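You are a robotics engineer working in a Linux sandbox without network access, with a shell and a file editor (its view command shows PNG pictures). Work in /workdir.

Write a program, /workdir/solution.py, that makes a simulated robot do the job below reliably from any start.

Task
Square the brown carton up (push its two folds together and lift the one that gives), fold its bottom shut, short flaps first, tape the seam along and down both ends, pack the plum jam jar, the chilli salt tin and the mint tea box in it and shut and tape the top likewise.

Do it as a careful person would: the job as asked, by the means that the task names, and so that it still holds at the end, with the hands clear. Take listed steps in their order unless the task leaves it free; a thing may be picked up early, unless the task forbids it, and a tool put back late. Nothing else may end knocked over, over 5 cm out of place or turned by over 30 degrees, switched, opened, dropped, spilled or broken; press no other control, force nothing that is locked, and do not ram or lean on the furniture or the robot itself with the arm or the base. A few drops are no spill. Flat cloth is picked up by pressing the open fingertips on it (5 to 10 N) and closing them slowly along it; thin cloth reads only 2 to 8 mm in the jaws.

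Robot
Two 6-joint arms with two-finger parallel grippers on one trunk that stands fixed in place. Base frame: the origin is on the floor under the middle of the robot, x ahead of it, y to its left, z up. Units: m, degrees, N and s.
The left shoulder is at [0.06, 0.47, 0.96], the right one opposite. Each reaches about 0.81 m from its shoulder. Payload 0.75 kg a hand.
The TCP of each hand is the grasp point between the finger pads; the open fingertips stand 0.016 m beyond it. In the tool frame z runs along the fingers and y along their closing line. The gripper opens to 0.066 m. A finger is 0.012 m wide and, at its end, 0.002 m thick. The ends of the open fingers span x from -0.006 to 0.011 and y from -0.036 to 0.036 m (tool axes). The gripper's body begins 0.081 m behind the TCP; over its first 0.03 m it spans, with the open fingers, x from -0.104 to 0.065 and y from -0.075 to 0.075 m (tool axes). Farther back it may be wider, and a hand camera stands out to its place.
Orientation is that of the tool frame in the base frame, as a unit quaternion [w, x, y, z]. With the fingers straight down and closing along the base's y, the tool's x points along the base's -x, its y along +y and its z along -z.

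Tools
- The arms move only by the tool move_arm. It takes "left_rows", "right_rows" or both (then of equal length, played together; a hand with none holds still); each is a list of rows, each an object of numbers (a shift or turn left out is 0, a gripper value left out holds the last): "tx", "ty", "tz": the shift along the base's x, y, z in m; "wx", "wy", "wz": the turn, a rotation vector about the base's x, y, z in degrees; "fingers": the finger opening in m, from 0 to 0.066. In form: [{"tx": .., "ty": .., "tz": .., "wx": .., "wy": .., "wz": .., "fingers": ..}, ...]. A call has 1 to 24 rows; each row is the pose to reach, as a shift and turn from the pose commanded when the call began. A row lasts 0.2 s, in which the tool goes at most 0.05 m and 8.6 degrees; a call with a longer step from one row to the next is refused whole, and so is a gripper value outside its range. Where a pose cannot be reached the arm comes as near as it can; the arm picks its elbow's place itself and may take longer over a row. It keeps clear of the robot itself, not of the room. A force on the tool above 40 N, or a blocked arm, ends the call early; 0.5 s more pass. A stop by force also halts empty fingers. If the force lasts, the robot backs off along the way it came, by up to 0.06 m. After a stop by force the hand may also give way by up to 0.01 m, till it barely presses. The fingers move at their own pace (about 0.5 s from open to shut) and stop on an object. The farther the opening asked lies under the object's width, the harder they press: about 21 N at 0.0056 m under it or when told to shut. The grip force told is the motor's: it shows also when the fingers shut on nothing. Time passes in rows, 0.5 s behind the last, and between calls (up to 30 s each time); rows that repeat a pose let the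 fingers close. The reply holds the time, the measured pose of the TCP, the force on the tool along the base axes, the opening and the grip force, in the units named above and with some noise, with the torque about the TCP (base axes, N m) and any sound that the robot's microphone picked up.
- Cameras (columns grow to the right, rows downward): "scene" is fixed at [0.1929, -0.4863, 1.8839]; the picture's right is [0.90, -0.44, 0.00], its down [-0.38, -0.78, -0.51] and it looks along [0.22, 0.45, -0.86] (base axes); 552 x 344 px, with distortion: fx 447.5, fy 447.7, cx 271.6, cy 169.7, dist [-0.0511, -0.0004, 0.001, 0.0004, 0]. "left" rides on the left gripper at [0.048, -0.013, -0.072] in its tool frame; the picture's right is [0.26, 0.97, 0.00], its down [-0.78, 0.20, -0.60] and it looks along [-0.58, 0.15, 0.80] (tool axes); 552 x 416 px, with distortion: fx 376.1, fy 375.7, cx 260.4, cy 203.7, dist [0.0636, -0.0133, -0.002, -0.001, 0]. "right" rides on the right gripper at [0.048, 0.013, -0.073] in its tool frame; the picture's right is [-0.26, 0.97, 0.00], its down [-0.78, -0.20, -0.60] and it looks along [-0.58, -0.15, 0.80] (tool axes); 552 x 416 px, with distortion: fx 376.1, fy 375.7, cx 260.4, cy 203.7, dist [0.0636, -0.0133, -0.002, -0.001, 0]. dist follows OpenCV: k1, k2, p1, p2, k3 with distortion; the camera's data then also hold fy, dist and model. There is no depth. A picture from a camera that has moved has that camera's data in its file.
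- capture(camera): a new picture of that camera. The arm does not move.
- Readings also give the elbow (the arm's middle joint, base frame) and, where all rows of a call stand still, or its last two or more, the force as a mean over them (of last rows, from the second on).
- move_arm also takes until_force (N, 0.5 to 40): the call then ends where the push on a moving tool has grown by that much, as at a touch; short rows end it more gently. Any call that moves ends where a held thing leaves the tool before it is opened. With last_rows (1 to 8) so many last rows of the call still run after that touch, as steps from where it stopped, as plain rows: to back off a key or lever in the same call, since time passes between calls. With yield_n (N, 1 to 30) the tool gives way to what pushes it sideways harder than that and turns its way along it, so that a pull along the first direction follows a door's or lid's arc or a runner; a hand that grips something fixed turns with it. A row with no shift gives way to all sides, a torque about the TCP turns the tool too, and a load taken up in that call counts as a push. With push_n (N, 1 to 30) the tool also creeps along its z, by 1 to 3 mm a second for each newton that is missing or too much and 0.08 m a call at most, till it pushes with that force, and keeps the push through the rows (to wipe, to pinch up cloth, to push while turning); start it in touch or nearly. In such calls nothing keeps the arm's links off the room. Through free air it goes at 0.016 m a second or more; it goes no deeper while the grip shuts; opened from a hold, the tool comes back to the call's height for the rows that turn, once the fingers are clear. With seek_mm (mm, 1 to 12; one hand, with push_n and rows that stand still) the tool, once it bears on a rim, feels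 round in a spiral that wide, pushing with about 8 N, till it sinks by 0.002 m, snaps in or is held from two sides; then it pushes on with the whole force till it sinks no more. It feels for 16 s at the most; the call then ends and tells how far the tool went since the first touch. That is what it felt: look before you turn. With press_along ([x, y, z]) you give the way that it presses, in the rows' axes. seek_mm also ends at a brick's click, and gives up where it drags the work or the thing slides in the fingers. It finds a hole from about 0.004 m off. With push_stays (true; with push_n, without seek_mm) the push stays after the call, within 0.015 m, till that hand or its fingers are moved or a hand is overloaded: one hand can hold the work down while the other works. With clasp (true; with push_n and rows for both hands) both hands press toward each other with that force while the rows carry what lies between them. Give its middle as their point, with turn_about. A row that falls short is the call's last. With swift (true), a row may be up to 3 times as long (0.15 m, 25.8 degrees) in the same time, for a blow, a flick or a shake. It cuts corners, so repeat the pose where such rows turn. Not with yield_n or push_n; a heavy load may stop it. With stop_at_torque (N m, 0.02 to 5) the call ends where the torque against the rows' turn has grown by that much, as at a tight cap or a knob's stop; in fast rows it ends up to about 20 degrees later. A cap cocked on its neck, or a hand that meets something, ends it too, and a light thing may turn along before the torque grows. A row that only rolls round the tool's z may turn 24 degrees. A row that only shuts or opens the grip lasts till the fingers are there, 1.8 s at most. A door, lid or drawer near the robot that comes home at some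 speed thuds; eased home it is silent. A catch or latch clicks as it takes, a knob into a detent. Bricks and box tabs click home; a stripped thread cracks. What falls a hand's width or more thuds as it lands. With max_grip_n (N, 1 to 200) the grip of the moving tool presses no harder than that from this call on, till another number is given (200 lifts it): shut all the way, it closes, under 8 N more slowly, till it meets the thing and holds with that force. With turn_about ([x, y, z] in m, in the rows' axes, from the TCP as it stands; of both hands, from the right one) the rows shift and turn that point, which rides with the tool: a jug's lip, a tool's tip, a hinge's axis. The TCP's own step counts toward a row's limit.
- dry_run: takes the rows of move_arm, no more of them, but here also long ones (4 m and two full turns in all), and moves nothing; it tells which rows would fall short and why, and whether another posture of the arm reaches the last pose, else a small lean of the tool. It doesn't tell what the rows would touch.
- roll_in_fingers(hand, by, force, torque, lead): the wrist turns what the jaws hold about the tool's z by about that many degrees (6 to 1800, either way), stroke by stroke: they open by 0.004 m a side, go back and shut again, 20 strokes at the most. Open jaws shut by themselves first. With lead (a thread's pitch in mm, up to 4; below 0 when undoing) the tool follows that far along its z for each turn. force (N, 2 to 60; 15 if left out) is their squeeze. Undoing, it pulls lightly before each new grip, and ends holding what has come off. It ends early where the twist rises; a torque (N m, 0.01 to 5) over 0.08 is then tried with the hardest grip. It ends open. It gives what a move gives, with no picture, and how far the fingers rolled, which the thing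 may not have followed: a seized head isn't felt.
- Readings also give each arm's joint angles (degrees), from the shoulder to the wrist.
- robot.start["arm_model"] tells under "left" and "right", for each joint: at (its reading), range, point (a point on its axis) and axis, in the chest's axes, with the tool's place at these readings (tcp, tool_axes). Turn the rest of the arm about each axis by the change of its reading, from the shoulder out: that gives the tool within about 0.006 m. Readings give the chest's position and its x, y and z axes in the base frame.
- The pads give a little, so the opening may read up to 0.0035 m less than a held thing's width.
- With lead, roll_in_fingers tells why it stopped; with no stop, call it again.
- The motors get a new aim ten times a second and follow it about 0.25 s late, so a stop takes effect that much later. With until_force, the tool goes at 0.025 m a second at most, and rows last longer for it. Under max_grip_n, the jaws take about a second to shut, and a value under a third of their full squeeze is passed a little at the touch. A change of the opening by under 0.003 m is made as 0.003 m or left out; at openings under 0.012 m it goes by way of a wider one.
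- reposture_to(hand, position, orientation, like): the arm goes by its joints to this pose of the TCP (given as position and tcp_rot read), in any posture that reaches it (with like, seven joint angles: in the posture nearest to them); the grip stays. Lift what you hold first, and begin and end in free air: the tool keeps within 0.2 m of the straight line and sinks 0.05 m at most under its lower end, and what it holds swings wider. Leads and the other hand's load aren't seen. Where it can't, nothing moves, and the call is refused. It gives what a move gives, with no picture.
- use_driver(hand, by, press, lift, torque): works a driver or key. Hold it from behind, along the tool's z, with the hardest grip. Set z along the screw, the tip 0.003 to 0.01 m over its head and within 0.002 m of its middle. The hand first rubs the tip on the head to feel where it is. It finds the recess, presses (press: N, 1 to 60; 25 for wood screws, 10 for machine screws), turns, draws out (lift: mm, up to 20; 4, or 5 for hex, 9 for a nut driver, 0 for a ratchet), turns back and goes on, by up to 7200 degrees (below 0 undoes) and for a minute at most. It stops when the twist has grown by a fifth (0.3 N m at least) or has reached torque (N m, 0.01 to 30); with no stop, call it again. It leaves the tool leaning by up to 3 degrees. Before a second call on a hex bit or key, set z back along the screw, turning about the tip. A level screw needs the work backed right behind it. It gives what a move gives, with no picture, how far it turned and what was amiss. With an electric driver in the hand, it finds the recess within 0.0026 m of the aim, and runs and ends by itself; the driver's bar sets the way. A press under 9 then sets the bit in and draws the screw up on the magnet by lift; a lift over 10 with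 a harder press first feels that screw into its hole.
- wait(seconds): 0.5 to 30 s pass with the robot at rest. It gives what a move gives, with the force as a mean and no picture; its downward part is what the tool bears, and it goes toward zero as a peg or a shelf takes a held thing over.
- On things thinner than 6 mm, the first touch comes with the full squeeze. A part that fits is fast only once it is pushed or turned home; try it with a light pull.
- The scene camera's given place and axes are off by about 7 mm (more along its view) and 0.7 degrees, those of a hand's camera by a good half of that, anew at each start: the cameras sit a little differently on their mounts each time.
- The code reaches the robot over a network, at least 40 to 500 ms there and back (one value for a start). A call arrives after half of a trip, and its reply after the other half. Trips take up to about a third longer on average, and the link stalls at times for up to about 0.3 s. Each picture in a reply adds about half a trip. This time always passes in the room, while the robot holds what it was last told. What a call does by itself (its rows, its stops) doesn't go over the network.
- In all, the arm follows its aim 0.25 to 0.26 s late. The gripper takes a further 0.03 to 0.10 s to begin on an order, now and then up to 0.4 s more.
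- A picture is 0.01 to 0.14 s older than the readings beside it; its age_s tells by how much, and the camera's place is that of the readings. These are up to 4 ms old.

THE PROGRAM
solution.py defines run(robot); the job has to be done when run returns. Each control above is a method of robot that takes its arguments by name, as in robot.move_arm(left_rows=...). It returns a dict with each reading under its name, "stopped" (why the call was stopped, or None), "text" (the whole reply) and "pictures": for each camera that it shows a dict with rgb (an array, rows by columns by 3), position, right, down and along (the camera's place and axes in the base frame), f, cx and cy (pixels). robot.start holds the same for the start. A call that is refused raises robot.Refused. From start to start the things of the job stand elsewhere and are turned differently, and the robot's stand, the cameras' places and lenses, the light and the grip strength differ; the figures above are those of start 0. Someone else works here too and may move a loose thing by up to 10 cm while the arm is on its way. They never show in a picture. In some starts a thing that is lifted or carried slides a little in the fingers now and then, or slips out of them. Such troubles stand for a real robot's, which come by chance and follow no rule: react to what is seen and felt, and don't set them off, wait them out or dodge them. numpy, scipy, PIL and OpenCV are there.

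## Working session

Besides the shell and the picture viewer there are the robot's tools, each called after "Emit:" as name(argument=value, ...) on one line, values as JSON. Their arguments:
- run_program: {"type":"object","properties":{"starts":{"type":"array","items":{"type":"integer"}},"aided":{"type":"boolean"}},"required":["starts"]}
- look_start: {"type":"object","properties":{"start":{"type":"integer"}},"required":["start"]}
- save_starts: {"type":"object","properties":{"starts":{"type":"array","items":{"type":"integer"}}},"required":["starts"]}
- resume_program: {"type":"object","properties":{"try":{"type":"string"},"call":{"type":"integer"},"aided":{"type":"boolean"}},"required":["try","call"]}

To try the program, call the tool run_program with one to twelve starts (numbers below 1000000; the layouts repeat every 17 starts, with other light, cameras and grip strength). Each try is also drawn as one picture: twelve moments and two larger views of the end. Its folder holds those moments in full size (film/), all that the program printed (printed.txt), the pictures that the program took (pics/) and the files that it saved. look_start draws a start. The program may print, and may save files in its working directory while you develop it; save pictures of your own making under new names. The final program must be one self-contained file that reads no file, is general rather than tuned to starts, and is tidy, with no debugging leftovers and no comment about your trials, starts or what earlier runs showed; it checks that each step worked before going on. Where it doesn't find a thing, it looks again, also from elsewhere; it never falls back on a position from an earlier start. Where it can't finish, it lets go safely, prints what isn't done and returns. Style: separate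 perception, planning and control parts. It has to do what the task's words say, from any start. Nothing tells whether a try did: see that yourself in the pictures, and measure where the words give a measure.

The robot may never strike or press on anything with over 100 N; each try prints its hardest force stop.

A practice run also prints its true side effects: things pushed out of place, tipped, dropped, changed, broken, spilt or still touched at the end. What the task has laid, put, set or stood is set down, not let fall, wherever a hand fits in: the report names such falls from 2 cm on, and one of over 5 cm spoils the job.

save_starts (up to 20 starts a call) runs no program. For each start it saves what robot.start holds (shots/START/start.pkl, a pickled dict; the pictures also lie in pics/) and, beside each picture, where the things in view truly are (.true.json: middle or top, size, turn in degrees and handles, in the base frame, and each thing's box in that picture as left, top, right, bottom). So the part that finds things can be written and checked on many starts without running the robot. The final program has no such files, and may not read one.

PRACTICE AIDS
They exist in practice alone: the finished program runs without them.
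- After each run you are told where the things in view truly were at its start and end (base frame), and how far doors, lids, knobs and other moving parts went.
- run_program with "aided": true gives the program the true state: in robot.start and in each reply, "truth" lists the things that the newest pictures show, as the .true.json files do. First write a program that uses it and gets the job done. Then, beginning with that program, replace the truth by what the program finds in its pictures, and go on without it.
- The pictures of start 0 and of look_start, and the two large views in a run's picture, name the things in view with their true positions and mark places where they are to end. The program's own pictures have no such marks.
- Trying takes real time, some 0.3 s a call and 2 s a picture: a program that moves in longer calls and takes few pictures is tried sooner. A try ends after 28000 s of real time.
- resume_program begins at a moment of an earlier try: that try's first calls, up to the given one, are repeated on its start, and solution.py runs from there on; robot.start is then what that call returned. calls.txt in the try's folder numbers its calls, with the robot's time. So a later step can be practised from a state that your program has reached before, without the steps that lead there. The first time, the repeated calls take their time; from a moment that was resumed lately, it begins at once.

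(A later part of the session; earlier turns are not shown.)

```bash
cd /workdir && cat src/d_planning.py; cat src/b_models.py
```

```text
# ======================================================================================
# Planning
# ======================================================================================

REACH = 0.598                                   # of the wrist from the shoulder, short of a straight arm
PARKED = vec(-45, -20, 112, 0, 88, -20)         # clear of the scene camera's view of the table
ASIDE = vec(0, -20, 112, 0, 88, 0)              # clear of its view of the carton
CLUTTER = Box(vec(0.5, 0, 0.78), np.eye(3), vec(0.3, 0.6, 0.04))      # whatever lies about at first
LEAFLET = Box(vec(0.773, 0.03, 0.843), ry(25), vec(0.1, 0.26, 0.16))     # where it may stand, leaning back
WORK = Carton(vec(0.378, 0.045, MIDDLE_HEIGHT["bottom up"]), -47, "bottom up")
PACKING = Carton(vec(0.385, 0.018, MIDDLE_HEIGHT["upright"]), -40, "upright", lower=SHUT)
PLACES = {"bottom up": WORK, "upright": PACKING}
SQUARING_X = 0.476                              # where the flat carton leaves the left hand room before the deck
GUN_REST = Gun(vec(0.56, 0.42, GUN_HEIGHT), 8)

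Load = namedtuple("Load", "weight centre contact parts")        # in tool axes
NO_LOAD = Load(0.0, 0 * Z, TIP * Z, ())
Body = namedtuple("Body", "q opening load")


def reachable(hand, pose):
    """The pose, leant towards the shoulder about the fingertips as far as the reach demands."""
    tip = pose.p + TIP * pose.R[:, 2]
    axis = unit(np.cross(pose.R[:, 2], tip - shoulder(hand)))
    for lean in np.arange(0, 25, 0.5):
        leant = at_tip(tip, from_rotvec(axis * lean) @ pose.R, pose.opening)
        if np.linalg.norm(leant.p - HAND * leant.R[:, 2] - shoulder(hand)) <= REACH:
            return leant
    raise OutOfReach(f"the {hand} arm cannot reach {np.round(pose.p, 3)}")


def sample_motion(start, steps, speed, turn):
    """Rows of (joint angles, opening) for each hand, in straight lines through steps of poses."""
    rows, q = [], dict(start)
    origin = {hand: forward(hand, q[hand]) for hand in q}
    for step in steps:
        count = 1 + int(max(max(np.linalg.norm(pose.p - origin[hand].p) / speed,
                                np.linalg.norm(to_rotvec(pose.R @ origin[hand].R.T)) / turn)
                            for hand, pose in step.items()) - 1e-6)
        for index in range(1, count + 1):
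            for hand, pose in step.items():
                q[hand] = nearest_posture(hand, reachable(hand, between(origin[hand], pose, index / count)), q[hand])
                if joint_margin(q[hand]) < 0:
                    raise OutOfReach(f"a joint of the {hand} arm would meet its limit")
            rows.append({hand: (q[hand], pose.opening) for hand, pose in step.items()})
        origin.update(step)
    return rows


def joint_line(hand, start, end):
    """Joint angles from start to end, in steps that the tool can make in a row."""
    way = [forward(hand, start + (end - start) * share).p for share in np.linspace(0, 1, 9)]
    turn = np.linalg.norm(np.abs(end - start) @ [[1, 0, 0], [0, 1, 0], [0, 1, 0], [0, 0, 1], [0, 1, 0], [0, 0, 1]])
    count = 1 + int(max(np.linalg.norm(np.diff(way, axis=0), axis=1).max() * 8 / 0.042, turn / 8))
    return [start + (end - start) * index / count for index in range(1, count + 1)]


def clearance(parts, boxes, other=None):
    """Least distance of an arm's parts from boxes and from a tree of the other arm's points."""
    points = np.concatenate(parts)
    least = min(box_distance(points, box).min() for box in boxes)
    return least if other is None else min(least, other.query(points, distance_upper_bound=0.06)[0].min() - 0.012)


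def body_points(hand, body):
    return np.concatenate(arm_parts(hand, body.q, body.opening, body.load.parts))


def find_route(hand, body, end, boxes, other):
    """Joint angles that lead an arm to an end, clear of the boxes and of the other arm; None if there are none."""
    @cache
    def room(*q):
        return clearance([body_points(hand, body._replace(q=q))], boxes, other)

    def ways_out(q):
        pose, ways = forward(hand, q), [[q]]
        for shift in (0.05 * Z, 0.11 * Z, 0.18 * Z, vec(-0.045, 0, 0.09), -0.07 * pose.R[:, 2]):
            try:
                rows = sample_motion({hand: q}, [{hand: shifted(pose, shift)}], 0.03, 7)
                ways.append([q] + [row[hand][0] for row in rows])
            except OutOfReach:
                pass
        ways += [way + joint_line(hand, way[-1], way[-1] - vec(0, lift, 0, 0, 0, 0))
                 for way in (ways[0], ways[-1]) for lift in (15, 32)]
        need = min(0.015, room(*q) - 0.003)
        return [way for way in ways if all(room(*angles) >= need for angles in way[1:])], need

    if joint_margin(end) < 0 or room(*end) < -0.006:
        return None
    (outs, need_out), (ins, need_in) = ways_out(body.q), ways_out(end)
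    options = [(out, joint_line(hand, out[-1], back[-1]), back) for out in outs for back in ins]
    options += [(out, joint_line(hand, out[-1], ASIDE) + joint_line(hand, ASIDE, back[-1]), back)
                for out in outs for back in ins]
    options.sort(key=lambda option: sum(map(len, option)))
    for wanted, (out, middle, back) in product((0.02, 0.011), options):
        growth = 0.004 * np.arange(len(middle))
        needs = np.minimum(wanted, np.minimum(need_out + growth, need_in + growth[::-1]))
        if all(room(*q) >= need for q, need in zip(middle, needs)):
            return out[1:] + middle + back[-2::-1]
    return None


def plan_travel(bodies, ends, boxes):
    """Lists of rows that take the arms to their ends: together where they keep apart, else one after the other."""
    def apart(row):
        left, right = (body_points(hand, bodies[hand]._replace(q=row[hand][0])) for hand in SIDE)
        return cKDTree(left).query(right, distance_upper_bound=0.025)[0].min() > 0.025

    for order in permutations(ends):
        now, routes = dict(bodies), {}
        for hand in order:
            other = RIGHT if hand == LEFT else LEFT
            route = find_route(hand, now[hand], ends[hand], boxes, cKDTree(body_points(other, now[other])))
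            if route is None:
                break
            routes[hand] = [(q, now[hand].opening) for q in route]
            now[hand] = now[hand]._replace(q=ends[hand])
        else:
            rows = [{hand: route[min(index, len(route) - 1)] for hand, route in routes.items()}
                    for index in range(max(map(len, routes.values())))]
            if len(routes) == 1 or all(map(apart, rows)):
                return [rows]
            return [[{hand: row} for row in route] for hand, route in routes.items()]
    raise OutOfReach(f"no free way for the {' and the '.join(ends)} arm")


def looking(hand, target, R, distance):
    """Pose whose camera sees a point between the open fingers."""
    side = SIDE[hand]
    return Pose(target - R @ (vec(0.048, -0.013 * side, -0.072) + distance * unit((-0.62, 0.13 * side, 0.78))), R, OPEN)


def calibration_postures(hand, flat, count=7):
    """Postures as unlike each other as can be from which a hand's camera sees the flat carton, in a short round."""
    options = []
    for sway, pitch, roll, distance in product(range(-45, 46, 15), range(-50, 21, 14), range(-120, 121, 30),
                                               (0.27, 0.35)):
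        R = rz(heading(flat.centre - shoulder(hand))) @ rx(sway) @ ry(pitch) @ rz(roll) @ DOWN
        pose = looking(hand, flat.point(0, 0.015, 0), R, distance)
        if pose.p[2] - flat.centre[2] < 0.7 * distance - 0.045:
            continue
        if np.linalg.norm(pose.p - HAND * R[:, 2] - shoulder(hand)) < REACH - 0.01:
            q = postures(hand, pose)[0]
            if (abs(q[3]) < 75 and 25 < q[4] < 112 and abs(q[5]) < 100
                    and clearance(arm_parts(hand, q, OPEN), ROOM + [LEAFLET]) > 0.04):
                options.append(q)
    if len(options) < count:
        raise Trouble(f"the {hand} hand cannot get a good view of the carton")
    options = np.array(options)
    scaled = options / vec(25, 25, 35, 45, 30, 70)
    chosen = [np.linalg.norm(scaled - scaled.mean(0), axis=1).argmax()]
    while len(chosen) < count:
        chosen.append(np.linalg.norm(scaled[:, None] - scaled[chosen], axis=2).min(1).argmax())
    return min(permutations(options[chosen]),
               key=lambda order: np.abs(np.diff([ASIDE, *order, ASIDE], axis=0)).max(1).sum())


# ======================================================================================
# Models of the robot's body and of the things
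# ======================================================================================

TABLE = 0.74                            # height of the table top
BOARD = 0.0035                          # thickness of the card
FLAP = 0.075                            # from a flap's crease to its free edge
HALF_LONG, HALF_SHORT = 0.107, 0.077    # from the carton's middle to its walls
LONG_CREASE, SHORT_CREASE = 0.0485, 0.0445
FLAT_TOP = 0.752                        # upper face of the flat carton
MIDDLE_HEIGHT = {"lying": 0.819, "bottom up": 0.864, "upright": 0.7905}
ROLLER = 0.0115                         # radius of the tape gun's roller
TRAY = 0.744                            # floor of the tray that the things stand on
GUN_HEIGHT = 0.769                      # middle plane of the gun as it lies on the table

# A tint is how much redder than green, and greener than blue, a thing's top is than the table.
Item = namedtuple("Item", "name half height square grip tint")
ITEMS = (Item("plum jam jar", 0.0243, 0.062, False, 15.0, (-0.04, 0.18)),
         Item("chilli salt tin", 0.0255, 0.052, False, 12.0, (0.18, 0.36)),
         Item("mint tea box", 0.0252, 0.066, True, 8.0, (-0.49, 0.14)))

ROOM = [Box(vec(0.6, 0, TABLE - 0.05), np.eye(3), vec(0.6, 1.0, 0.05)),     # the table
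        Box(vec(0, 0, 0.733), np.eye(3), vec(0.18, 0.6, 0.1))]              # the robot's deck


def finger_points():
    """Outline of one finger from its inner face, in tool axes."""
    return np.array([(x, y, z)
                     for z in np.arange(TIP, -0.079, -0.0078)
                     for x in np.linspace(np.interp(-z, [-TIP, 0.05], [-0.003, -0.028]),
                                          np.interp(-z, [-TIP, 0.035, 0.045], [0.006, 0.018, 0.028]), 3)
                     for y in (np.interp(-z, [-TIP, 0.05], [0, 0.005]),
                               np.interp(-z, [-TIP, 0.028, 0.045], [0.002, 0.022, 0.026]))])


FINGER = finger_points()
HAND_PARTS = [box_outline(vec(*low), vec(*high), 0.014) for low, high in (
    ((-0.020, -0.078, -0.100), (0.020, 0.078, -0.078)),     # rail
    ((0.045, -0.034, -0.094), (0.066, 0.034, -0.072)),      # camera
    ((-0.120, -0.025, -0.143), (-0.065, 0.025, -0.098)),    # outrigger
    ((-0.065, -0.020, -0.110), (0.045, 0.020, -0.090)),     # bracket
    ((-0.030, -0.032, -0.215), (0.030, 0.032, -0.100)))]    # wrist
LINK = box_outline(vec(-0.03, -0.035, 0), vec(0.03, 0.035, 0.3), 0.03)

# The gun's axes: origin in the roller, x from the handle to the roller, y towards the roll.
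GUN_ROLL = vec(-0.105, 0.06, 0)
GUN_BOXES = [Box(GUN_ROLL, np.eye(3), vec(0.048, 0.048, 0.029)),
             Box(vec(-0.23, 0.0335, 0), np.eye(3), vec(0.065, 0.012, 0.017)),
             Box(vec(-0.025, 0.008, 0), np.eye(3), vec(0.036, 0.018, 0.029))]
GUN_PARTS = [box_outline(box.centre - box.half, box.centre + box.half, 0.014) for box in GUN_BOXES]


def arm_parts(hand, q, opening, carried=()):
    """Convex sets of points that outline an arm and what it carries (given in tool axes)."""
    p, R, joints, axes = chain(hand, q)
    finger = FINGER + opening / 2 * Y
    parts = [p + part @ R.T for part in (finger, finger * (1, -1, 1), *HAND_PARTS, *carried)]
    for start, end in ((joints[2], joints[3]), (joints[1], joints[2])):
        parts.append(start + LINK @ frame(end - start, np.cross(axes[1], end - start)).T)
    return parts


@dataclass(frozen=True)
class Thing:
    """Something that lies on the table, with its place and turn."""
    centre: np.ndarray
    yaw: float

    @property
    def axes(self):
        return rz(self.yaw)

    def point(self, *local):
        return self.centre + self.axes @ vec(*local)


@dataclass(frozen=True)
class Flat(Thing):
    """The flat carton, from the middle of its outline at table height: x along the tube, folds at y = +-0.18."""
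    attitude = "flat"

    def boxes(self):
        return [Box(self.point(0, 0, 0.006), self.axes, vec(0.1235, 0.18, 0.006))]


@dataclass(frozen=True)
class Gun(Thing):
    """The tape gun on the table, from its roller."""

    def boxes(self):
        return [Box(self.point(*box.centre), self.axes, box.half) for box in GUN_BOXES]


# How the gun hangs in the left hand once it has swung down in the fingers: its roller and its axes, in tool axes.
Hold = namedtuple("Hold", "roller axes")
HANGING_AXES = (ry(-51) @ DOWN @ rz(180)).T
HANGING = Hold(HANGING_AXES @ vec(0.203, -0.0325, 0.005), HANGING_AXES)


@dataclass(frozen=True)
class Standing(Thing):
    """One of the things to pack, from the middle of its top."""
    item: Item = None

    def boxes(self):
        half = vec(self.item.half, self.item.half, self.item.height / 2)
        return [Box(self.centre - half[2] * Z, self.axes, half)]


FAR, NEAR, INNER, OUTER = range(4)      # the walls at +y, -y, -x and +x of a standing carton
SHUT = (90, 90, 90, 90)


@dataclass(frozen=True)
class Carton(Thing):
    """The squared carton, from its middle. Standing, its seam runs along y; lying, its tube runs along x."""
    attitude: str = "lying"
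    shear: float = 0.0                  # how far its corners are from square
    upper: tuple = (0, 0, 0, 0)         # how far each flap is folded in; when lying, those at -x
    lower: tuple = (0, 0, 0, 0)
    play: tuple = (0, 0, 0, 0)          # how far each upper flap may be from that angle
    taped: bool = False                 # whether tape may hide the upper seam

    @property
    def top(self):
        """Outer face of the shut upper flaps."""
        return self.centre[2] + LONG_CREASE + 0.002

    def on_top(self, across, along, height=0.0):
        return self.point(across, along, LONG_CREASE + 0.002 + height)

    def panels(self):
        """The four walls, the four upper flaps and the four lower flaps."""
        axes = self.axes @ ry(-90) if self.attitude == "lying" else self.axes
        across = vec(cosd(self.shear), -sind(self.shear), 0)
        walls = ((HALF_LONG * Y, across, HALF_SHORT, SHORT_CREASE), (-HALF_LONG * Y, -across, HALF_SHORT, SHORT_CREASE),
                 (-HALF_SHORT * across, Y, HALF_LONG, LONG_CREASE), (HALF_SHORT * across, -Y, HALF_LONG, LONG_CREASE))
        boxes = []

        def add(middle, along, up, half_width, half_height):
            boxes.append(Box(self.centre + axes @ middle, axes @ np.column_stack([along, up, np.cross(along, up)]),
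                             vec(half_width, half_height, BOARD / 2)))

        for middle, along, half_width, crease in walls:
            add(middle, along, Z, half_width, crease)
        for end, angles in ((Z, self.upper), (-Z, self.lower)):
            for (middle, along, half_width, crease), angle in zip(walls, angles):
                up = end * cosd(angle) + np.cross(along, Z) * sind(angle)
                add(middle + crease * end + FLAP / 2 * up, along, up, half_width - 0.005, FLAP / 2)
        return boxes

    boxes = panels

    def flap_point(self, wall, angle, radius, off=0.0, along=0.0):
        """Point by an upper flap at that angle: so far from its crease, off its outer face and along it."""
        out, reach, crease = ((Y, HALF_LONG, SHORT_CREASE), (-Y, HALF_LONG, SHORT_CREASE),
                              (-X, HALF_SHORT, LONG_CREASE), (X, HALF_SHORT, LONG_CREASE))[wall]
        return self.point(*(out * (reach - radius * sind(angle) + off * cosd(angle))
                            + Z * (crease + radius * cosd(angle) + off * sind(angle))
                            + (X if wall in (FAR, NEAR) else Y) * along))
```

```bash
cd /workdir && cat src/d_planning2.py
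```

```text
def both(value_of):
    return {hand: value_of(hand) for hand in SIDE}


def raised(step, height):
    return {hand: shifted(pose, height * Z) for hand, pose in step.items()}


def overlooking(hand, target):
    """A pose from which a hand's camera sees what lies round a point."""
    return reachable(hand, looking(hand, target, rz(heading(target - shoulder(hand))) @ ry(-5) @ DOWN, 0.33))


# ---- Squaring the carton up ----

def opened(flat, angle):
    """The carton that the flat one becomes when its near fold is lifted by that angle."""
    return Carton(flat.point(0, 0.075 - HALF_SHORT * cosd(angle), 0.002 + HALF_SHORT * sind(angle)), flat.yaw,
                  "lying", 90 - angle)


def drag_stroke(flat, place):
    """Poses of the flat carton in a stroke that takes it to its place, or as near as the hands can turn it."""
    turn = wrap(place.yaw - flat.yaw)
    end = place.centre - np.interp(abs(turn), [46, 60], [0, 0.07]) * X
    return [Flat(flat.centre + (end - flat.centre) * share, flat.yaw + np.clip(turn, -46, 46) * share)
            for share in np.linspace(0, 1, 7)]


def dragging(stroke):
    """Both hands' fingertips on the flat carton along a stroke."""
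    middle = (stroke[0].yaw + stroke[-1].yaw) / 2
    return [both(lambda hand: at_tip(flat.point(*rz(-middle) @ Y * 0.1 * SIDE[hand]) + 0.011 * Z,
                                     rx(-8 * SIDE[hand]) @ DOWN)) for flat in stroke]


def squaring_place(flat, gun, things):
    """Where the flat carton has room to be squared, and whether the gun would be in its way."""
    least = max(thing.centre[1] for thing in things) + 0.31
    gun_points = np.concatenate(GUN_PARTS) @ gun.axes.T + gun.centre
    most = min(0.07, gun_points[:, 1].min() - 0.26)
    place = Flat(vec(SQUARING_X, max(least, min(most, flat.centre[1])), TABLE), 0)
    first = drag_stroke(flat, place)
    boxes = [box for pose in (*first[1:], *drag_stroke(first[-1], place), opened(place, 135)) for box in pose.boxes()]
    return place, clearance([gun_points], boxes) < 0.012


def pinning(flat, short, height):
    """Left fingertips so far short of the upper layer's edge, beneath which the lower layer stands out a little."""
    return at_tip(flat.point(-0.1195 - short, 0.085, height), flat.axes @ ry(-42) @ frame(-Z, Y))


def hooking(flat, angle):
    """Right hand with its lower finger under the near fold, which it has lifted by that angle."""
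    tilt = np.interp(angle, [45, 100], [18, 45])
    fold = vec(-0.04, -0.03, 0.007) + rx(-angle) @ vec(0, -0.152, 0) - 0.002 * sind(angle) * Y
    under = rx(min(tilt - 5, 90 - angle)) @ Z * np.interp(angle, [30, 80], [0.0105, 0.02])
    return at_tip(flat.point(*(fold - under)), flat.axes @ rx(tilt) @ DOWN, 0.05, -1)


def hook_push(flat, angle):
    """Force that pushes the two folds together and keeps the finger under the near one."""
    return flat.axes @ vec(-0.3, 1, -0.6 * min(angle / 60, 1)) * np.interp(angle, [8, 30, 60], [5.9, 3.5, 2.3])


# ---- Standing it up and turning it over ----

def pinching(carton, tipped, opening, back=0.0):
    """Both hands at the short bottom flaps of a carton that is tipped so far from lying towards bottom up."""
    def pose(hand):
        R = carton.axes @ ry(tipped - 62) @ DOWN
        return Pose(carton.point(*ry(tipped) @ vec(-0.1095, HALF_LONG * SIDE[hand], 0)) - back * R[:, 2], R, opening)

    return both(pose)


def pinching_from_above(carton, opening):
    return {hand: pose._replace(R=carton.axes @ ry(-10 * SIDE[hand]) @ DOWN)
            for hand, pose in pinching(carton, 90, opening).items()}


def moved_to(carton, place, share, height):
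    """The carton so far on its way to a place, with its middle at that height."""
    centre = carton.centre + (place.centre - carton.centre) * share
    return replace(carton, centre=vec(*centre[:2], height), yaw=carton.yaw + wrap(place.yaw - carton.yaw) * share)


def standing_up(carton):
    """Steps that lift the lying carton, tip it and set it down bottom up, and the carton as it then stands."""
    lifted = replace(carton, centre=vec(0.45, min(carton.centre[1], 0.04), 0.885))
    stood = Carton(vec(0.345, 0, MIDDLE_HEIGHT["bottom up"]), 0, "bottom up", carton.shear)
    steps = [pinching(replace(carton, centre=carton.centre + 0.03 * Z), 0, 0.0)]
    steps += [pinching(moved_to(lifted, stood, share, 0.885 + 0.007 * sind(180 * share)), 90 * share, 0.0)
              for share in np.linspace(0, 1, 10)]
    return steps, stood


def spinning(carton):
    """Steps that carry the standing carton by its flaps to the work place."""
    low = MIDDLE_HEIGHT["bottom up"] - 0.001
    way = [(share, low + 0.011) for share in np.linspace(0, 1, 7)] + [(1, low)]
    return [pinching_from_above(moved_to(carton, WORK, *point), 0.0) for point in way]


def holding_ends(carton, gap):
    """Both hands' shut fingertips so far from the standing carton's end walls."""
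    return both(lambda hand: at_tip(carton.point(0, SIDE[hand] * (0.111 + gap), 0.022),
                                    carton.axes @ rx(-45 * SIDE[hand]) @ rz(-90 * SIDE[hand]) @ DOWN))


def strayed(carton):
    """Whether the standing carton is too far from its work place for the hands to reach all round it."""
    place = PLACES[carton.attitude]
    return np.linalg.norm((carton.centre - place.centre)[:2]) > 0.028 or abs(wrap(carton.yaw - place.yaw)) > 9


def clasping(middle, yaw, turned, slope, gap):
    """The hands on the end walls: the open left one turns the carton, the right one's tips are the pivot."""
    axes, up = rz(yaw), ry(-turned) @ Z
    fingers = -(cosd(slope) * Y + sind(slope) * up)
    left = axes @ frame(fingers, np.cross(fingers, ry(-turned) @ X))
    right = axes @ frame(cosd(48) * Y - sind(48) * ry(-20) @ Z, ry(-20) @ Z) @ rz(-90)
    return {LEFT: at_tip(middle + axes @ Y * (0.109 + gap + 0.004 * abs(sind(slope))), left, OPEN),
            RIGHT: at_tip(middle - axes @ Y * (0.111 + gap), right)}


def turning_over(carton):
    """(middle, yaw, turned, slope) at each stage of turning the clasped carton over and setting it down."""
    here, there, end = carton.centre * (1, 1, 0), vec(0.365, 0.03, 0), PACKING.centre * (1, 1, 0)
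    stages = [(here + 0.85 * Z, carton.yaw, 0, 30), (here + 0.862 * Z, carton.yaw, 0, 28), (there + 0.875 * Z, -28, 0, 10)]
    stages += [(there + height * Z, -28, turned, slope) for turned, slope, height in (
        (20, 5, 0.895), (45, 0, 0.9), (70, 0, 0.9), (90, 0, 0.9), (112, 0, 0.895), (135, 0, 0.89), (160, -3, 0.88),
        (180, -6, 0.85))]
    return stages + [(end + 0.825 * Z, PACKING.yaw, 180, -17), (end + 0.805 * Z, PACKING.yaw, 180, -22)]


# ---- Folding flaps ----

SHORT_FLAP, LONG_FLAP = {LEFT: FAR, RIGHT: NEAR}, {LEFT: INNER, RIGHT: OUTER}


def overfolding(carton, angle, off=0.002):
    """Both hands on the short flaps of the empty carton, which they can fold far past level."""
    radius, lean = np.interp(angle, [110, 150], [0.05, 0.035]), np.interp(angle, [0, 90, 120, 170], [25, 18, 14, 0])
    return both(lambda hand: at_tip(carton.flap_point(SHORT_FLAP[hand], angle, radius, off, 0.008),
                                    carton.axes @ rx(-SIDE[hand] * lean) @ ry(-6) @ DOWN))


def spreading(carton, walls, angle):
    """Both hands on the inner faces of two opposite flaps."""
    if walls is SHORT_FLAP:
        turns, radius, off = {LEFT: ry(-10), RIGHT: ry(0)}, 0.055, -0.004
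    else:
        turns, radius, off = {LEFT: ry(-18) @ rx(-5), RIGHT: rx(20) @ ry(8)}, 0.06, -0.007
    return both(lambda hand: at_tip(carton.flap_point(walls[hand], angle, radius, off), carton.axes @ turns[hand] @ DOWN))


def tucking(carton, angle, off=0.002, radius=0.052, along=0.012):
    """Both hands on the short flaps of the full carton: the left one shut, the right one with its nearer finger."""
    return {LEFT: at_tip(carton.flap_point(FAR, angle, radius, off + 0.002, along), carton.axes @ rx(-42) @ rz(-90) @ DOWN),
            RIGHT: at_tip(carton.flap_point(NEAR, angle, radius, off, along), carton.axes @ rx(10) @ ry(3) @ DOWN, OPEN, -1)}


def straddling(carton, depth):
    """The open right hand with a finger on each short flap."""
    return at_tip(carton.point(0.026, 0.046, SHORT_CREASE - depth), carton.axes @ rx(10) @ ry(3) @ DOWN, OPEN, 1)


def folding_long(carton, hand, angle, radius=0.06, off=0.005):
    """A hand on its long flap, so far along it that the two hands pass each other at the seam."""
    share = np.clip(angle / 60, 0, 1)
    turn = rx(-14) @ ry(-34) if hand == LEFT else rx(14 - 14 * share) @ rz(-8 - 4 * share) @ ry(40 + 15 * share)
    along = 0.028 if hand == LEFT else -0.012
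    return at_tip(carton.flap_point(LONG_FLAP[hand], angle, radius, off, along), carton.axes @ turn @ DOWN)


def propping(carton, angle, off=0.005):
    """The right fingertips low on the outer flap, in line with the left ones."""
    pose = folding_long(carton, RIGHT, max(angle, rest_angle(carton, RIGHT)), 0.04, off)
    return shifted(pose, carton.axes @ Y * 0.035)


def rest_angle(carton, hand):
    return min(carton.upper[LONG_FLAP[hand]], 40)


def before_long(carton, hand):
    return folding_long(carton, hand, rest_angle(carton, hand), 0.063, 0.024)


def flap_push(carton, hand, angle):
    """Force that holds a long flap at that angle."""
    return carton.axes @ vec(SIDE[hand] * cosd(angle), 0, -sind(angle)) * (2.2 + 0.085 * angle)


def barring(carton, along=-0.012, height=0.0, across=-0.023):
    """The right fingers laid across the seam, which holds both long flaps down."""
    R = carton.axes @ rz(-6) @ ry(62) @ DOWN
    return at_tip(carton.on_top(across, along, height) + 0.003 * R[:, 0], R)


# ---- The tape gun ----

WALL = HALF_LONG + 0.002 + ROLLER               # from the carton's middle to the roller on an end wall


def gun_hover(grasp):
    return shifted(grasp, 0.11 * Z + 0.035 * unit(grasp.R[:, 0] * (1, 1, 0)))


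def gun_grasp(gun):
    """The left hand round the gun's handle, askew as far as its last joint demands and leant as the deck allows."""
    for skew, lean in product(sorted(range(-24, 25, 2), key=abs), (25, 20, 15, 10, 5)):
        grasp = Pose(gun.point(-0.199, 0.033, -0.0025), rz(gun.yaw + skew) @ ry(-lean) @ DOWN @ rz(180), 0.05)
        way = np.array([postures(LEFT, reachable(LEFT, pose))[0]
                        for pose in (grasp, gun_hover(grasp), shifted(grasp, 0.2 * Z))])
        if (np.abs(way[:, 5]).max() < 168 and np.ptp(way[:, 5]) < 90
                and clearance(arm_parts(LEFT, way[0], grasp.opening), ROOM[1:]) > 0.012):
            return grasp
    raise OutOfReach("the left hand cannot take the tape gun")


def gun_load(hold, weight=4.0):
    return Load(weight, vec(0.05, 0, 0.06), hold.roller, [hold.roller + part @ hold.axes.T for part in GUN_PARTS])


def rolling(hold, carton, along, height, lean, across=0.0):
    """Left hand with the roller so far along the seam and above the top, and the gun leant ahead so far."""
    R = carton.axes @ rx(-lean) @ np.column_stack([-Z, -Y, -X]) @ hold.axes.T
    return Pose(carton.on_top(across, along, height) - R @ hold.roller, R, 0.0)


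def inspecting(hand, carton):
    """A pose from which a hand's camera sees its end wall of the shut carton, and the top."""
    side = SIDE[hand]
    R = carton.axes @ (rz(-55) if hand == LEFT else rz(90)) @ ry(-10) @ DOWN
    return reachable(hand, looking(hand, carton.point(0, side * 0.09, 0.03), R, 0.24))


# ---- Packing ----

Grasp = namedtuple("Grasp", "thing pose")       # the thing's yaw is that of the hand
Slot = namedtuple("Slot", "along floor tilt")
SLOTS = (Slot(-0.062, 0.748, -3), Slot(0.002, 0.7445, 12), Slot(0.066, 0.748, 25))
GRIP_DEPTH = 0.01                               # of the tool's centre point under a thing's top


def share_slots(things):
    """The farther off a thing stands, the more the hand leans to reach it, and the farther is its slot."""
    order = sorted(things, key=lambda thing: np.linalg.norm(thing.centre - shoulder(RIGHT)))
    return {thing.item: slot for thing, slot in zip(order, SLOTS)}


def thing_grasp(thing, tilt, others):
    """The right hand round a thing's top, turned so that the fingers miss its neighbours."""
    def pose(yaw):
        return reachable(RIGHT, Pose(thing.centre - GRIP_DEPTH * Z, rz(yaw) @ ry(-tilt) @ DOWN, OPEN))

    def merit(yaw):
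        room = clearance(arm_parts(RIGHT, postures(RIGHT, pose(yaw))[0], OPEN)[:-2], ROOM[1:] + others)
        return min(room, 0.012) - abs(yaw - 10) * 1e-5

    yaw = max(wrap(thing.yaw, 90) + vec(-90, 0, 90) if thing.item.square else range(-60, 91, 15), key=merit)
    return Grasp(replace(thing, yaw=yaw), pose(yaw))


def setting(grasp, place):
    """The pose in which the hand stands the grasped thing at a place."""
    turn = rz(place.yaw - grasp.thing.yaw)
    return Pose(place.centre + turn @ (grasp.pose.p - grasp.thing.centre), turn @ grasp.pose.R, 0.0)


def drawn_back(pose, height):
    """The hand raised, and backed the way it leans, so that its camera sees what it was at."""
    return shifted(pose, height * (Z - 0.8 * pose.R[:, 2] * (1, 1, 0)))


def thing_load(thing, grasp):
    box, = thing.boxes()
    outline = box.centre + box_outline(-box.half, box.half, 0.014) @ box.axes.T
    return Load(1.0, 0.02 * Z, TIP * Z, [(outline - grasp.p) @ grasp.R])


def in_slot(carton, item, slot):
    return Standing(vec(*carton.point(0, slot.along, 0)[:2], slot.floor + item.height), carton.yaw + 90, item)
```

```bash
cd /workdir && ls runs | tail -8; ls runs/078_start4; cat dev/lib.py; cat dev/harness.py; cat runs/078_start4/printed.txt | head -20
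```

```text
077_start4
077_start7
078_start15
078_start3
078_start4
078_start5
078_start6
078_start8
calls.txt
dev.txt
film
film.png
log.pkl
pics
printed.txt
solution.py
states.pkl
import glob,pickle,json,os,sys,time
for f in sorted(glob.glob('/workdir/src/[a-f]_*.py')): exec(compile(open(f).read(),f,'exec'))
np.set_printoptions(precision=3,suppress=True,linewidth=200)
def truths(n):
    T={}
    for f in glob.glob(f'/workdir/shots/{n}/pics/*.true.json'):
        t=json.load(open(f)); T.update({a['name']:a for a in (t if isinstance(t,list) else t['things'])})
    return T
def true_flat(T):
    for k,d in (('back wall',-.075),('left wall',.105),('right wall',-.105)):
        w=T.get('brown carton '+k)
        if w:
            yaw=heading(-vec(*w['axis'])); return Flat(vec(*w['centre'][:2],TABLE)-rz(yaw)@vec(0,d,0),yaw)
def true_gun(T):
    g=T.get('red tape gun')
    if g: return Gun(vec(*g['centre'])+rz(g['yaw'])@vec(.1415,-.0505,0),g['yaw'])
def true_items(T):
    return {i.name:Standing(vec(*T[i.name]['centre'][:2],T[i.name]['foot_top_z'][1]),wrap(T[i.name]['yaw'],90),i) for i in ITEMS if i.name in T}
def save(ims,cols=3,scale=1.,out='/workdir/tmp/m.png'):
    ims=[cv2.resize(np.ascontiguousarray(i),None,fx=scale,fy=scale,interpolation=cv2.INTER_CUBIC if scale>1 else cv2.INTER_AREA) for i in ims]
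    h=max(i.shape[0] for i in ims); w=max(i.shape[1] for i in ims); W=np.zeros((h*((len(ims)+cols-1)//cols),w*min(cols,len(ims)),3),'u1')
    for k,i in enumerate(ims): W[k//cols*h:k//cols*h+i.shape[0],k%cols*w:k%cols*w+i.shape[1]]=i if i.ndim==3 else i[...,None]
    cv2.imwrite(out,W[...,::-1])
def start(n): return pickle.load(open(f'/workdir/shots/{n}/start.pkl','rb'))
def load(run):
    L=pickle.load(open(sorted(glob.glob(f'/workdir/runs/{run}*/log.pkl'),key=len)[0],'rb'))
    for v in L: v['picture']['rgb']=cv2.imdecode(v.pop('jpg'),1); v['T']={t['name']:t for t in v['truth'] or []}
    return L
ERR0={LEFT:np.zeros(15),RIGHT:np.zeros(15),'scene':np.zeros(6)}
def mkview(v,E=ERR0):
    r=v['reply']; q={h:np.delete(r[h+'_joint angles'],2) for h in SIDE}
    parts=[p for h in SIDE for p in arm_parts(h,q[h]+E[h][6:12],r[h+'_gripper_width'])]
    w=View(v['camera'],v['picture'],q.get(v['camera']),E[v['camera']],parts); w.rgb=v['picture']['rgb']; return w
def draw(w,edges=None,boxes=(),k=1,col=(0,255,0)):
    im=cv2.resize(w.rgb,None,fx=k,fy=k,interpolation=cv2.INTER_CUBIC); m=cv2.resize(w.free,None,fx=k,fy=k)<.5; im[m]=im[m]*.7+vec(0,0,70)
    if edges is not None:
        for u in w.camera.project(edges.points[w.sees(edges.points,boxes)]): cv2.circle(im,tuple(np.round((u+.5)*k-.5).astype(int)),1,col,-1)
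    return im if w.name=='scene' else im[::-1,::-1]
def startview(n,cam='scene'):
    s=start(n); return mkview(dict(camera=cam,picture=s['pictures'][cam],reply=s))
RUNS62=(102,105,109,110,113,117)
def load62(n):
    L=load(f'062_start{n}'); E=pickle.load(open(f'/workdir/tmp/E{n}.pkl','rb')); T={}
    for v in L: T.update(v['T'])
    return L,E,T
def st(v): return eval(v['state'].replace(', sure=True','').replace(', sure=False',''),dict(globals(),array=np.array,Item=lambda name,**k: next(i for i in ITEMS if i.name==name)))
def lview(v):
    d,arms,E=st(v); return mkview(v,E)
def pics(run,idx,cols=3,scale=1.):
    L=load(run); save([L[i]['picture']['rgb'] if L[i]['camera']=='scene' else L[i]['picture']['rgb'][::-1,::-1] for i in idx],cols,scale); return L


# ---- development harness ----
import pickle, traceback, glob, os, time, sys, functools
np.set_printoptions(precision=4, suppress=True, linewidth=250)
DEV = open('dev.txt', 'w', buffering=1)
def log(*a): print(*a, file=DEV)
def mm(v): return '[' + ' '.join('%.0f' % (1000 * x) for x in v) + ']'
def ints(v): return '[' + ' '.join('?' if x is None else '%.0f' % x for x in v) + ']'
def true_carton(T, like):
    g = lambda n: T.get('brown carton ' + n)
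    l, r, f = g('left wall'), g('right wall'), T.get('brown carton')
    if not (l or r): return None
    w, sign = (l, 1) if l else (r, -1)
    if w['centre'][2] < .755:
        yaw = heading(-vec(*w['axis'])); return Flat(vec(*w['centre'][:2], TABLE) - rz(yaw) @ vec(0, .105 * sign, 0), yaw)
    if l and r: a, b = vec(*l['centre']), vec(*r['centre']); c = (a + b) / 2; yaw = wrap(heading(a - b) - 90)
    elif f: yaw = wrap(f['yaw'] + 90); c = vec(*w['centre']) - rz(yaw) @ Y * .107 * sign
    else: return None
    l = w
    att = 'lying' if abs(l['axis'][2]) < .7 else 'upright' if l['axis'][2] * UPSIGN > 0 else 'bottom up'
    names = dict(lying=('bottom', 'top', ('left', 'right', 'front', 'back')), upright=('top', 'bottom', ('left', 'right', 'back', 'front')))
    up, lo, ws = names['upright' if att == 'upright' else 'lying']
    fl = lambda e, d: tuple((g(f'{w} {e} flap') or {}).get('now', x if like else None) for w, x in zip(ws, d))
    sh = (90 - l['now']) * (-1 if att == 'upright' else 1)
    return Carton(c, yaw, att, sh, fl(up, getattr(like, 'upper', (0,) * 4)), fl(lo, getattr(like, 'lower', (0,) * 4)), getattr(like, 'play', (0,) * 4))
UPSIGN = -1
def true_gun(T):
    g = T.get('red tape gun')
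    if g: return Gun(vec(*g['centre']) + rz(g['yaw']) @ vec(.1415, -.0505, 0), g['yaw'])
def true_item(T, i):
    if i.name in T: return Standing(vec(*T[i.name]['centre'][:2], T[i.name]['foot_top_z'][1]), wrap(T[i.name]['yaw'], 90), i)
def show(t):
    if t is None: return 'None'
    s = f'{mm(t.centre)} {t.yaw:.1f}'
    return s + (f' {t.attitude[:3]} {t.shear:.0f} {ints(t.upper)}' if isinstance(t, Carton) else '')
class Rec:
    def __init__(s, robot):
        s.r = robot; s.start = robot.start; s.Refused = robot.Refused; s.log = []; s.truth = {}; s.fresh = {}; s.calls = 0; s.last = robot.start; s.job = None; s.where = []; s.shown = ''; s.see(robot.start)
    def see(s, r):
        if r.get('truth'): s.fresh.update({t['name']: t for t in r['truth']}); s.truth.update(s.fresh); s.tc = true_carton(s.fresh, None) or getattr(s, 'tc', None)
    def __getattr__(s, name):
        def call(**k):
            try: r = getattr(s.r, name)(**k)
            except s.Refused as e: log('   REFUSED', name, e); s.calls += 1; raise
            s.calls += 1
            if name == 'capture':
                s.see(r); p = r['pictures'][k['camera']]
                s.log.append(dict(camera=k['camera'], picture={a: b for a, b in p.items() if a != 'rgb'}, jpg=cv2.imencode('.png', p['rgb'])[1], reply={a: b for a, b in s.last.items() if a not in ('pictures', 'truth')}, truth=r.get('truth'), where='/'.join(s.where), state=state(s.job)))
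            else:
                s.last = r; s.fresh = {}; s.see(r)
                odd = [l[:170] for l in r['text'].split('\n') if not l.startswith(('left_', 'right_', 'chest', 't:', 'left joints', 'right joints', 'stops so'))]
                s.odd = ' '.join(odd).replace('heard: ', '')
                if odd and name != 'move_arm': log('   !', r['t'], odd)
            return r
        return call
    def save(s): pickle.dump(s.log, open('log.pkl', 'wb'))
def state(j):
    with np.printoptions(precision=9, threshold=10 ** 9, linewidth=10 ** 6):
        return repr((dict((k, v) for k, v in vars(j).items() if k not in ('arms', 'eyes', 'robot')), {h: replace(a, load=a.load._replace(parts=())) for h, a in j.arms.arm.items()}, j.eyes.errors))
def restore(j, text, reply):
    d, j.arms.arm, j.eyes.errors = eval(text, dict(globals(), array=np.array, Item=lambda name, **k: next(i for i in ITEMS if i.name == name), Hold=lambda **k: HANGING if 'swing' in k else Hold(**k))); vars(j).update(d); j.arms.reply = reply
    if j.hold: j.arms.carry(LEFT, gun_load(j.hold))
STATES = []
def traced(name, f):
    @functools.wraps(f)
    def g(s, *a, **k):
        r = s.arms.robot; r.where.append(name)
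        STATES.append((r.calls, '/'.join(r.where), state(s), {a: b for a, b in s.arms.reply.items() if a not in ('pictures', 'truth')}))
        log(f'> {r.calls} t={s.arms.reply["t"]:.0f} {"/".join(r.where)} pic {len(r.log)}')
        try: return f(s, *a, **k)
        except Trouble as e:
            if not hasattr(e, 'told'): e.told = 1; log('TROUBLE', name, e)
            raise
        finally: r.where.pop()
    return g
QUIET = ('steps', 'obstacles', 'expect', 'travel', 'step_aside', 'locate', 'approach', 'approach_carton', 'roll', 'roller', 'correct_roller', 'set_hold', 'at_work', 'long_hover', 'see_carton', 'see_gun', 'see_thing', 'attempt', 'succeeds')
for cls in (Bench, Job):
    for n_, f_ in list(vars(cls).items()):
        if callable(f_) and not n_.startswith('_') and n_ not in QUIET: setattr(cls, n_, traced(n_, f_))
def true_roller(j):
    r = j.arms.robot; g = r.fresh.get('red tape gun'); c = getattr(r, 'tc', None)
    if not g or not isinstance(c, Carton): return None
    o = vec(*c.centre[:2], c.centre[2] + .0505); C = c.axes.T @ (vec(*g['centre']) - o); H = c.axes.T @ (vec(*g['handles'][0]) - o); d = H - C
    lam = np.degrees(np.arctan2(d[1], d[2])) - 10.3; G = rx(-lam) @ np.column_stack([-Z, -Y, -X]); p = C + G @ vec(.1415, -.0505, 0); p[0] = C[0] + (C[0] - H[0]) * 1.45
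    return p, lam, g['tilt']
def gunstate(j):
    t = true_roller(j); r = j.arms.reply; tau = jacobian(LEFT, j.arms.read(LEFT)).T @ np.r_[r['left_contact_force'], r['left_ft_torque']]
    return (f"TRUE {mm(t[0])} lean {t[1]:.0f} tilt {t[2]}" if t else '') + f' t6 {tau[5]:.2f} push{ints(j.arms.arm[LEFT].push @ j.carton.axes)}'
_send = Arms.send
def send(s, orders, options):
    try: _send(s, orders, options)
    finally:
        if WATCH: s.robot.see(s.robot.r.capture(camera=SCENE)); s.robot.calls += 1
        f = sys._getframe(1)
        while f and f.f_code.co_name in ('play', 'follow', 'move', 'shift', 'grip', 'settle', 'travel', 'roll', 'step_aside'): last = f.f_code.co_name; f = f.f_back
        j = s.robot.job; c = true_carton(s.robot.fresh, None); taping = j.hold and not any('_gun' in w for w in s.robot.where)
        log(f'   {s.robot.calls} {f.f_code.co_name} {last} n{len(orders)}', *[f'{h[0].upper()} lack{mm(s.lack(h))} ' + (f'w{1000 * s.width(h):.1f}' if taping else f'F{ints(s.force(h))} w{1000 * s.width(h):.0f}') for h in SIDE if h in orders[0]],
            'roller ' + mm(j.roller()) + ' ' + gunstate(j) if taping else '', '| ' + show(c) if c and show(c) != s.robot.shown else '', '!' + s.robot.odd if s.robot.odd else '')
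        s.robot.shown = show(c) if c else s.robot.shown
        STATES.append((s.robot.calls, '.', state(j), {a: b for a, b in s.reply.items() if a not in ('pictures', 'truth')}))
Arms.send = send
_locate = Bench.locate
def locate(s, name, find, guesses, hands, spare):
    r = s.arms.robot; shares = []; t0 = time.process_time(); n0 = len(r.log)
    def spy(*a):
        out = find(*a); shares.append(round(float(out[1]), 2)); return out
    try: found = _locate(s, name, spy, guesses, hands, spare)
    except Trouble:
        found = None
        if not SUBST: log(f'  = {name} pics {n0}.. shares {shares} NOT FOUND'); raise
    g = guesses[0]; T = r.fresh
    true = true_carton(T, found or g) if name == 'carton' else true_gun(T) if name == 'tape gun' else true_item(T, g.item)
    bad = true is not None and (found is None or type(found) != type(true) or np.linalg.norm((found.centre - true.centre)[:2]) > .012 or getattr(found, 'attitude', 0) != getattr(true, 'attitude', 0)
                                or ((not isinstance(true, Standing) or true.item.square) and abs(wrap(found.yaw - true.yaw, 90 if isinstance(true, Standing) else 360)) > 6)
                                or (isinstance(true, Carton) and np.abs(np.subtract(found.upper, true.upper)).max() > 20))
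    log(f'  = {name} pics {n0}.. shares {shares} cpu {time.process_time() - t0:.1f} found {show(found)} true {show(true)}', 'BAD' * bool(bad))
    if bad and SUBST:
        if isinstance(true, Carton): true = replace(true, centre=vec(*true.centre[:2], (found or g).centre[2] if (found or g).attitude == true.attitude else MIDDLE_HEIGHT[true.attitude]))
        return true
    if found is None: raise Trouble(name + ' not found')
    return found
Bench.locate = locate
def spy(name, text):
    f = globals()[name]
    def g(*a):
        out = f(*a); log('  =', name, text(a, out)); return out
    globals()[name] = g
spy('find_roller', lambda a, o: f'{mm(o[0] - a[1])} {o[1]:.2f}')
spy('find_seam', lambda a, o: f'{1000 * (o[0].centre - a[1].centre) @ a[1].axes[:, 0]:.1f} {o[0].yaw - a[1].yaw:.1f} {o[1]:.2f}')
spy('find_bare', lambda a, o: {k: int(v) for k, v in o.items()})
SUBST, RESUME, CODE, WATCH = False, None, None, False
_run, _init = run, Job.__init__
def init(s, robot): _init(s, robot); robot.job = s
Job.__init__ = init
def run(robot):
    r = Rec(robot)
    try:
        if RESUME:
            j = Job(r) if 'left_joint angles' in r.start else None
            calls, where, text, reply = [x for x in pickle.load(open(glob.glob(f'/workdir/runs/{RESUME[0]}/states.pkl')[0], 'rb')) if x[0] == RESUME[1]][-1]
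            if j is None: r.start = r.last = reply; j = Job(r)
            restore(j, text.replace(', sure=True', '').replace(', sure=False', ''), reply); r.calls = calls; CODE(j)
        elif CODE: CODE(Job(r))
        else: _run(r)
    except Exception as e:
        log(traceback.format_exc() if not isinstance(e, Trouble) else repr(e)); print('EXC', '/'.join(f.name for f in traceback.extract_tb(e.__traceback__) if f.name != 'g'), repr(e))
    r.save(); pickle.dump(STATES, open('states.pkl', 'wb'))
def from_step(j, name):
    names = [n for n, _ in j.steps()]
    for n, step in j.steps()[next(i for i, n in enumerate(names) if name in n):]:
        if not j.attempt(n, step): return
Trouble in shutting and taping its top: no free way for the left arm.
Trouble in shutting and taping its top: the carton is not to be seen.
Trouble in shutting and taping its top: the carton is not to be seen.
Trouble in shutting and taping its top: the carton is not to be seen.
Not done: shutting and taping its top; taking the hands away.
```

```bash
cd /workdir && grep -n "" runs/078_start4/dev.txt | awk -F: '$1>0' | tail -95 | cut -c1-260 | head -60
```

```text
423:   439 tape_seam move n5 R lack[-1 -1 -1] w0.0 roller [0 -74 12] TRUE [-3 -78 10] lean 2 tilt 92 t6 -0.13 push[0 0 -9]  
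424:> 439 t=666 close_top/close/tape_seam/see_roller pic 129
425:  = find_roller [-1 1 0] 0.87
426:  = find_seam 3.2 0.5 0.62
427:   441 tape_seam move n1 R lack[-0 -1 1] w0.0 roller [-5 -73 11] TRUE [-5 -77 11] lean 1 tilt 92 t6 -0.04 push[0 0 -9] | [382 15 790] -43.0 upr -2 [90 90 90 89] 
428:> 441 t=667 close_top/close/tape_seam/lay pic 130
429:   442 lay roll n1 L lack[5 2 0] w21.6 roller [-2 -74 11] TRUE [-4 -74 12] lean 1 tilt 92 t6 -0.11 push[0 0 -9] | [382 15 790] -43.0 upr -2 [90 90 90 90] 
430:   443 lay roll n18 L lack[4 3 1] w21.6 roller [-1 -7 11] TRUE [-2 -9 11] lean 11 tilt 91 t6 0.07 push[0 0 -9]  !rip, rip
431:> 443 t=672 close_top/close/tape_seam/lay pic 130
432:   444 lay roll n1 L lack[5 3 0] w21.6 roller [-2 -7 11] TRUE [-2 -9 11] lean 11 tilt 91 t6 0.06 push[0 0 -9]  
433:   445 lay roll n21 L lack[2 4 1] w21.6 roller [0 72 10] TRUE [0 69 12] lean 24 tilt 90 t6 0.21 push[0 0 -9]  !rip, rip, rip
434:   446 lay roll n6 L lack[2 3 2] w21.6 roller [0 86 10] TRUE [-1 82 11] lean 29 tilt 90 t6 0.34 push[0 0 -9]  !rip
435:   447 tape_seam move n4 R lack[-1 -1 -1] w0.0 roller [1 86 10] TRUE [-1 82 11] lean 29 tilt 90 t6 0.27 push[0 0 -9]  
436:   448 tape_seam move n6 R lack[-1 -1 1] w0.0 roller [0 86 10] TRUE [-1 82 11] lean 29 tilt 90 t6 0.28 push[0 0 -9]  
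437:> 448 t=682 close_top/close/tape_far_end pic 130
438:   449 tape_far_end roll n7 L lack[2 3 3] w21.6 roller [-2 99 8] TRUE [-1 93 12] lean 37 tilt 90 t6 0.40 push[0 0 -10]  !rip
439:   450 tape_far_end roll n6 L lack[-1 -3 4] w21.6 roller [-2 117 6] TRUE [-1 111 9] lean 43 tilt 90 t6 -0.11 push[0 0 -5]  
440:   451 tape_far_end roll n14 L lack[-0 -1 1] w21.6 roller [-1 129 -10] TRUE [2 126 -7] lean 58 tilt 90 t6 -0.22 push[0 0 -1]  
441:   452 tape_far_end roll n3 L lack[1 3 -3] w21.8 roller [1 117 -4] TRUE [3 120 -9] lean 58 tilt 90 t6 -0.58 push[-0 -8 0]  !rip
442:> 452 t=691 close_top/close/tape_far_end/lay pic 130
443:   453 lay roll n2 L lack[1 2 -4] w21.8 roller [0 116 -13] TRUE [3 120 -20] lean 58 tilt 90 t6 -0.52 push[-0 -8 0]  
444:   454 lay roll n6 L lack[2 3 -3] w22.1 roller [-0 116 -47] TRUE [3 120 -53] lean 58 tilt 90 t6 -0.52 push[-0 -8 0]  !rip, rip, snap, rip
445:   455 tape_far_end roll n8 L lack[1 1 4] w22.1 roller [-1 114 -52] TRUE [4 120 -57] lean 46 tilt 90 t6 -0.47 push[-0 -4 -0]  
446:   456 tape_far_end roll n5 L lack[-1 -0 3] w22.1 roller [-1 115 -51] TRUE [4 121 -56] lean 39 tilt 90 t6 -0.45 push[0 -4 -0]  !snap
447:   457 tape_far_end roll n4 L lack[-0 2 3] w22.1 roller [0 148 -43] TRUE [7 155 -46] lean 33 tilt 90 t6 -0.17 push[0 0 0]  
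448:   458 tape_far_end roll n6 L lack[-1 1 4] w22.1 roller [-0 164 36] TRUE [6 173 34] lean 27 tilt 91 t6 -0.14 push[0 0 0]  
449:   459 close shift n6 R lack[2 0 4] w0.0 roller [0 165 37] TRUE [5 172 35] lean 27 tilt 91 t6 -0.16 push[0 0 0]  
450:   460 close shift n2 R lack[1 -1 1] w0.0 roller [0 165 37] TRUE [5 173 35] lean 27 tilt 91 t6 -0.18 push[0 0 0]  
451:> 460 t=704 close_top/close/put_gun pic 130
452:TROUBLE put_gun no free way for the left arm
453:> 460 t=704 let_go pic 130
454:> 460 t=704 let_go/note_losses pic 130
455:   461 let_go shift n1 L lack[0 1 5] w22.1 R lack[1 -1 2] w0.0 roller [-1 164 45] TRUE [6 171 43] lean 27 tilt 90 t6 -0.22 push[0 0 0]  
456:   462 let_go shift n4 R lack[0 -1 1] w0.0 roller [-1 165 48] TRUE [5 172 45] lean 27 tilt 91 t6 -0.16 push[0 0 0]  
457:> 463 t=708 let_go/put_gun pic 130
458:   464 put_gun travel n21 L lack[-1 1 -0] F[3 -1 -5] w22   
459:   465 put_gun travel n7 L lack[-1 -0 -0] F[3 -2 -4] w22   
460:   466 put_gun move n2 L lack[1 -0 2] F[0 1 -2] w22   
461:   467 put_gun settle n1 L lack[-1 -1 -1] F[4 0 -5] w22   
462:   468 put_gun move n8 L lack[-3 2 -2] F[0 1 0] w22   
463:   469 put_gun move n9 L lack[-2 2 -4] F[-5 -0 12] w22   
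464:   470 put_gun move n1 L lack[-2 2 -4] F[-4 0 14] w22   
465:   471 put_gun grip n1 L lack[-2 2 -4] F[-2 0 0] w50   
466:   472 put_gun shift n5 L lack[-1 1 -2] F[-1 -0 -2] w50   
467:   473 put_gun move n2 L lack[-0 1 -1] F[1 0 -2] w50   
468:  = tape gun pics 130.. shares [0.75] cpu 0.2 found [562 415 769] 7.8 true [559 418 769] 9.0 
469:> 476 t=730 close_top pic 132
470:> 476 t=730 close_top/close pic 132
471:> 476 t=730 close_top/close/see_shut pic 132
472:  = carton pics 132.. shares [0.66, 0.58] cpu 1.1 found [383 16 790] -44.5 upr -3 [90 90 90 90] true None 
473:> 479 t=730 close_top/close/centre_carton pic 135
474:   480 approach travel n21 R lack[-0 0 -0] F[-4 -4 2] w0   
475:   481 approach travel n3 R lack[-0 -0 -2] F[-5 -4 1] w0   
476:  = carton pics 135.. shares [0.54, 0.55] cpu 1.5 found [385 15 790] -44.5 upr -4 [90 90 90 90] true [382 14 790] -43.5 upr -2 [90 90 90 90] 
477:> 484 t=738 close_top/close/press_bar pic 138
478:   485 press_bar move n6 R lack[1 -1 2] F[-1 -2 17] w0  | [382 14 790] -43.5 upr -2 [90 90 90 90] 
479:  = carton pics 138.. shares [0.41, 0.41] NOT FOUND
480:TROUBLE press_bar the carton is not to be seen
481:> 487 t=741 let_go pic 140
482:> 487 t=741 let_go/note_losses pic 140
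```

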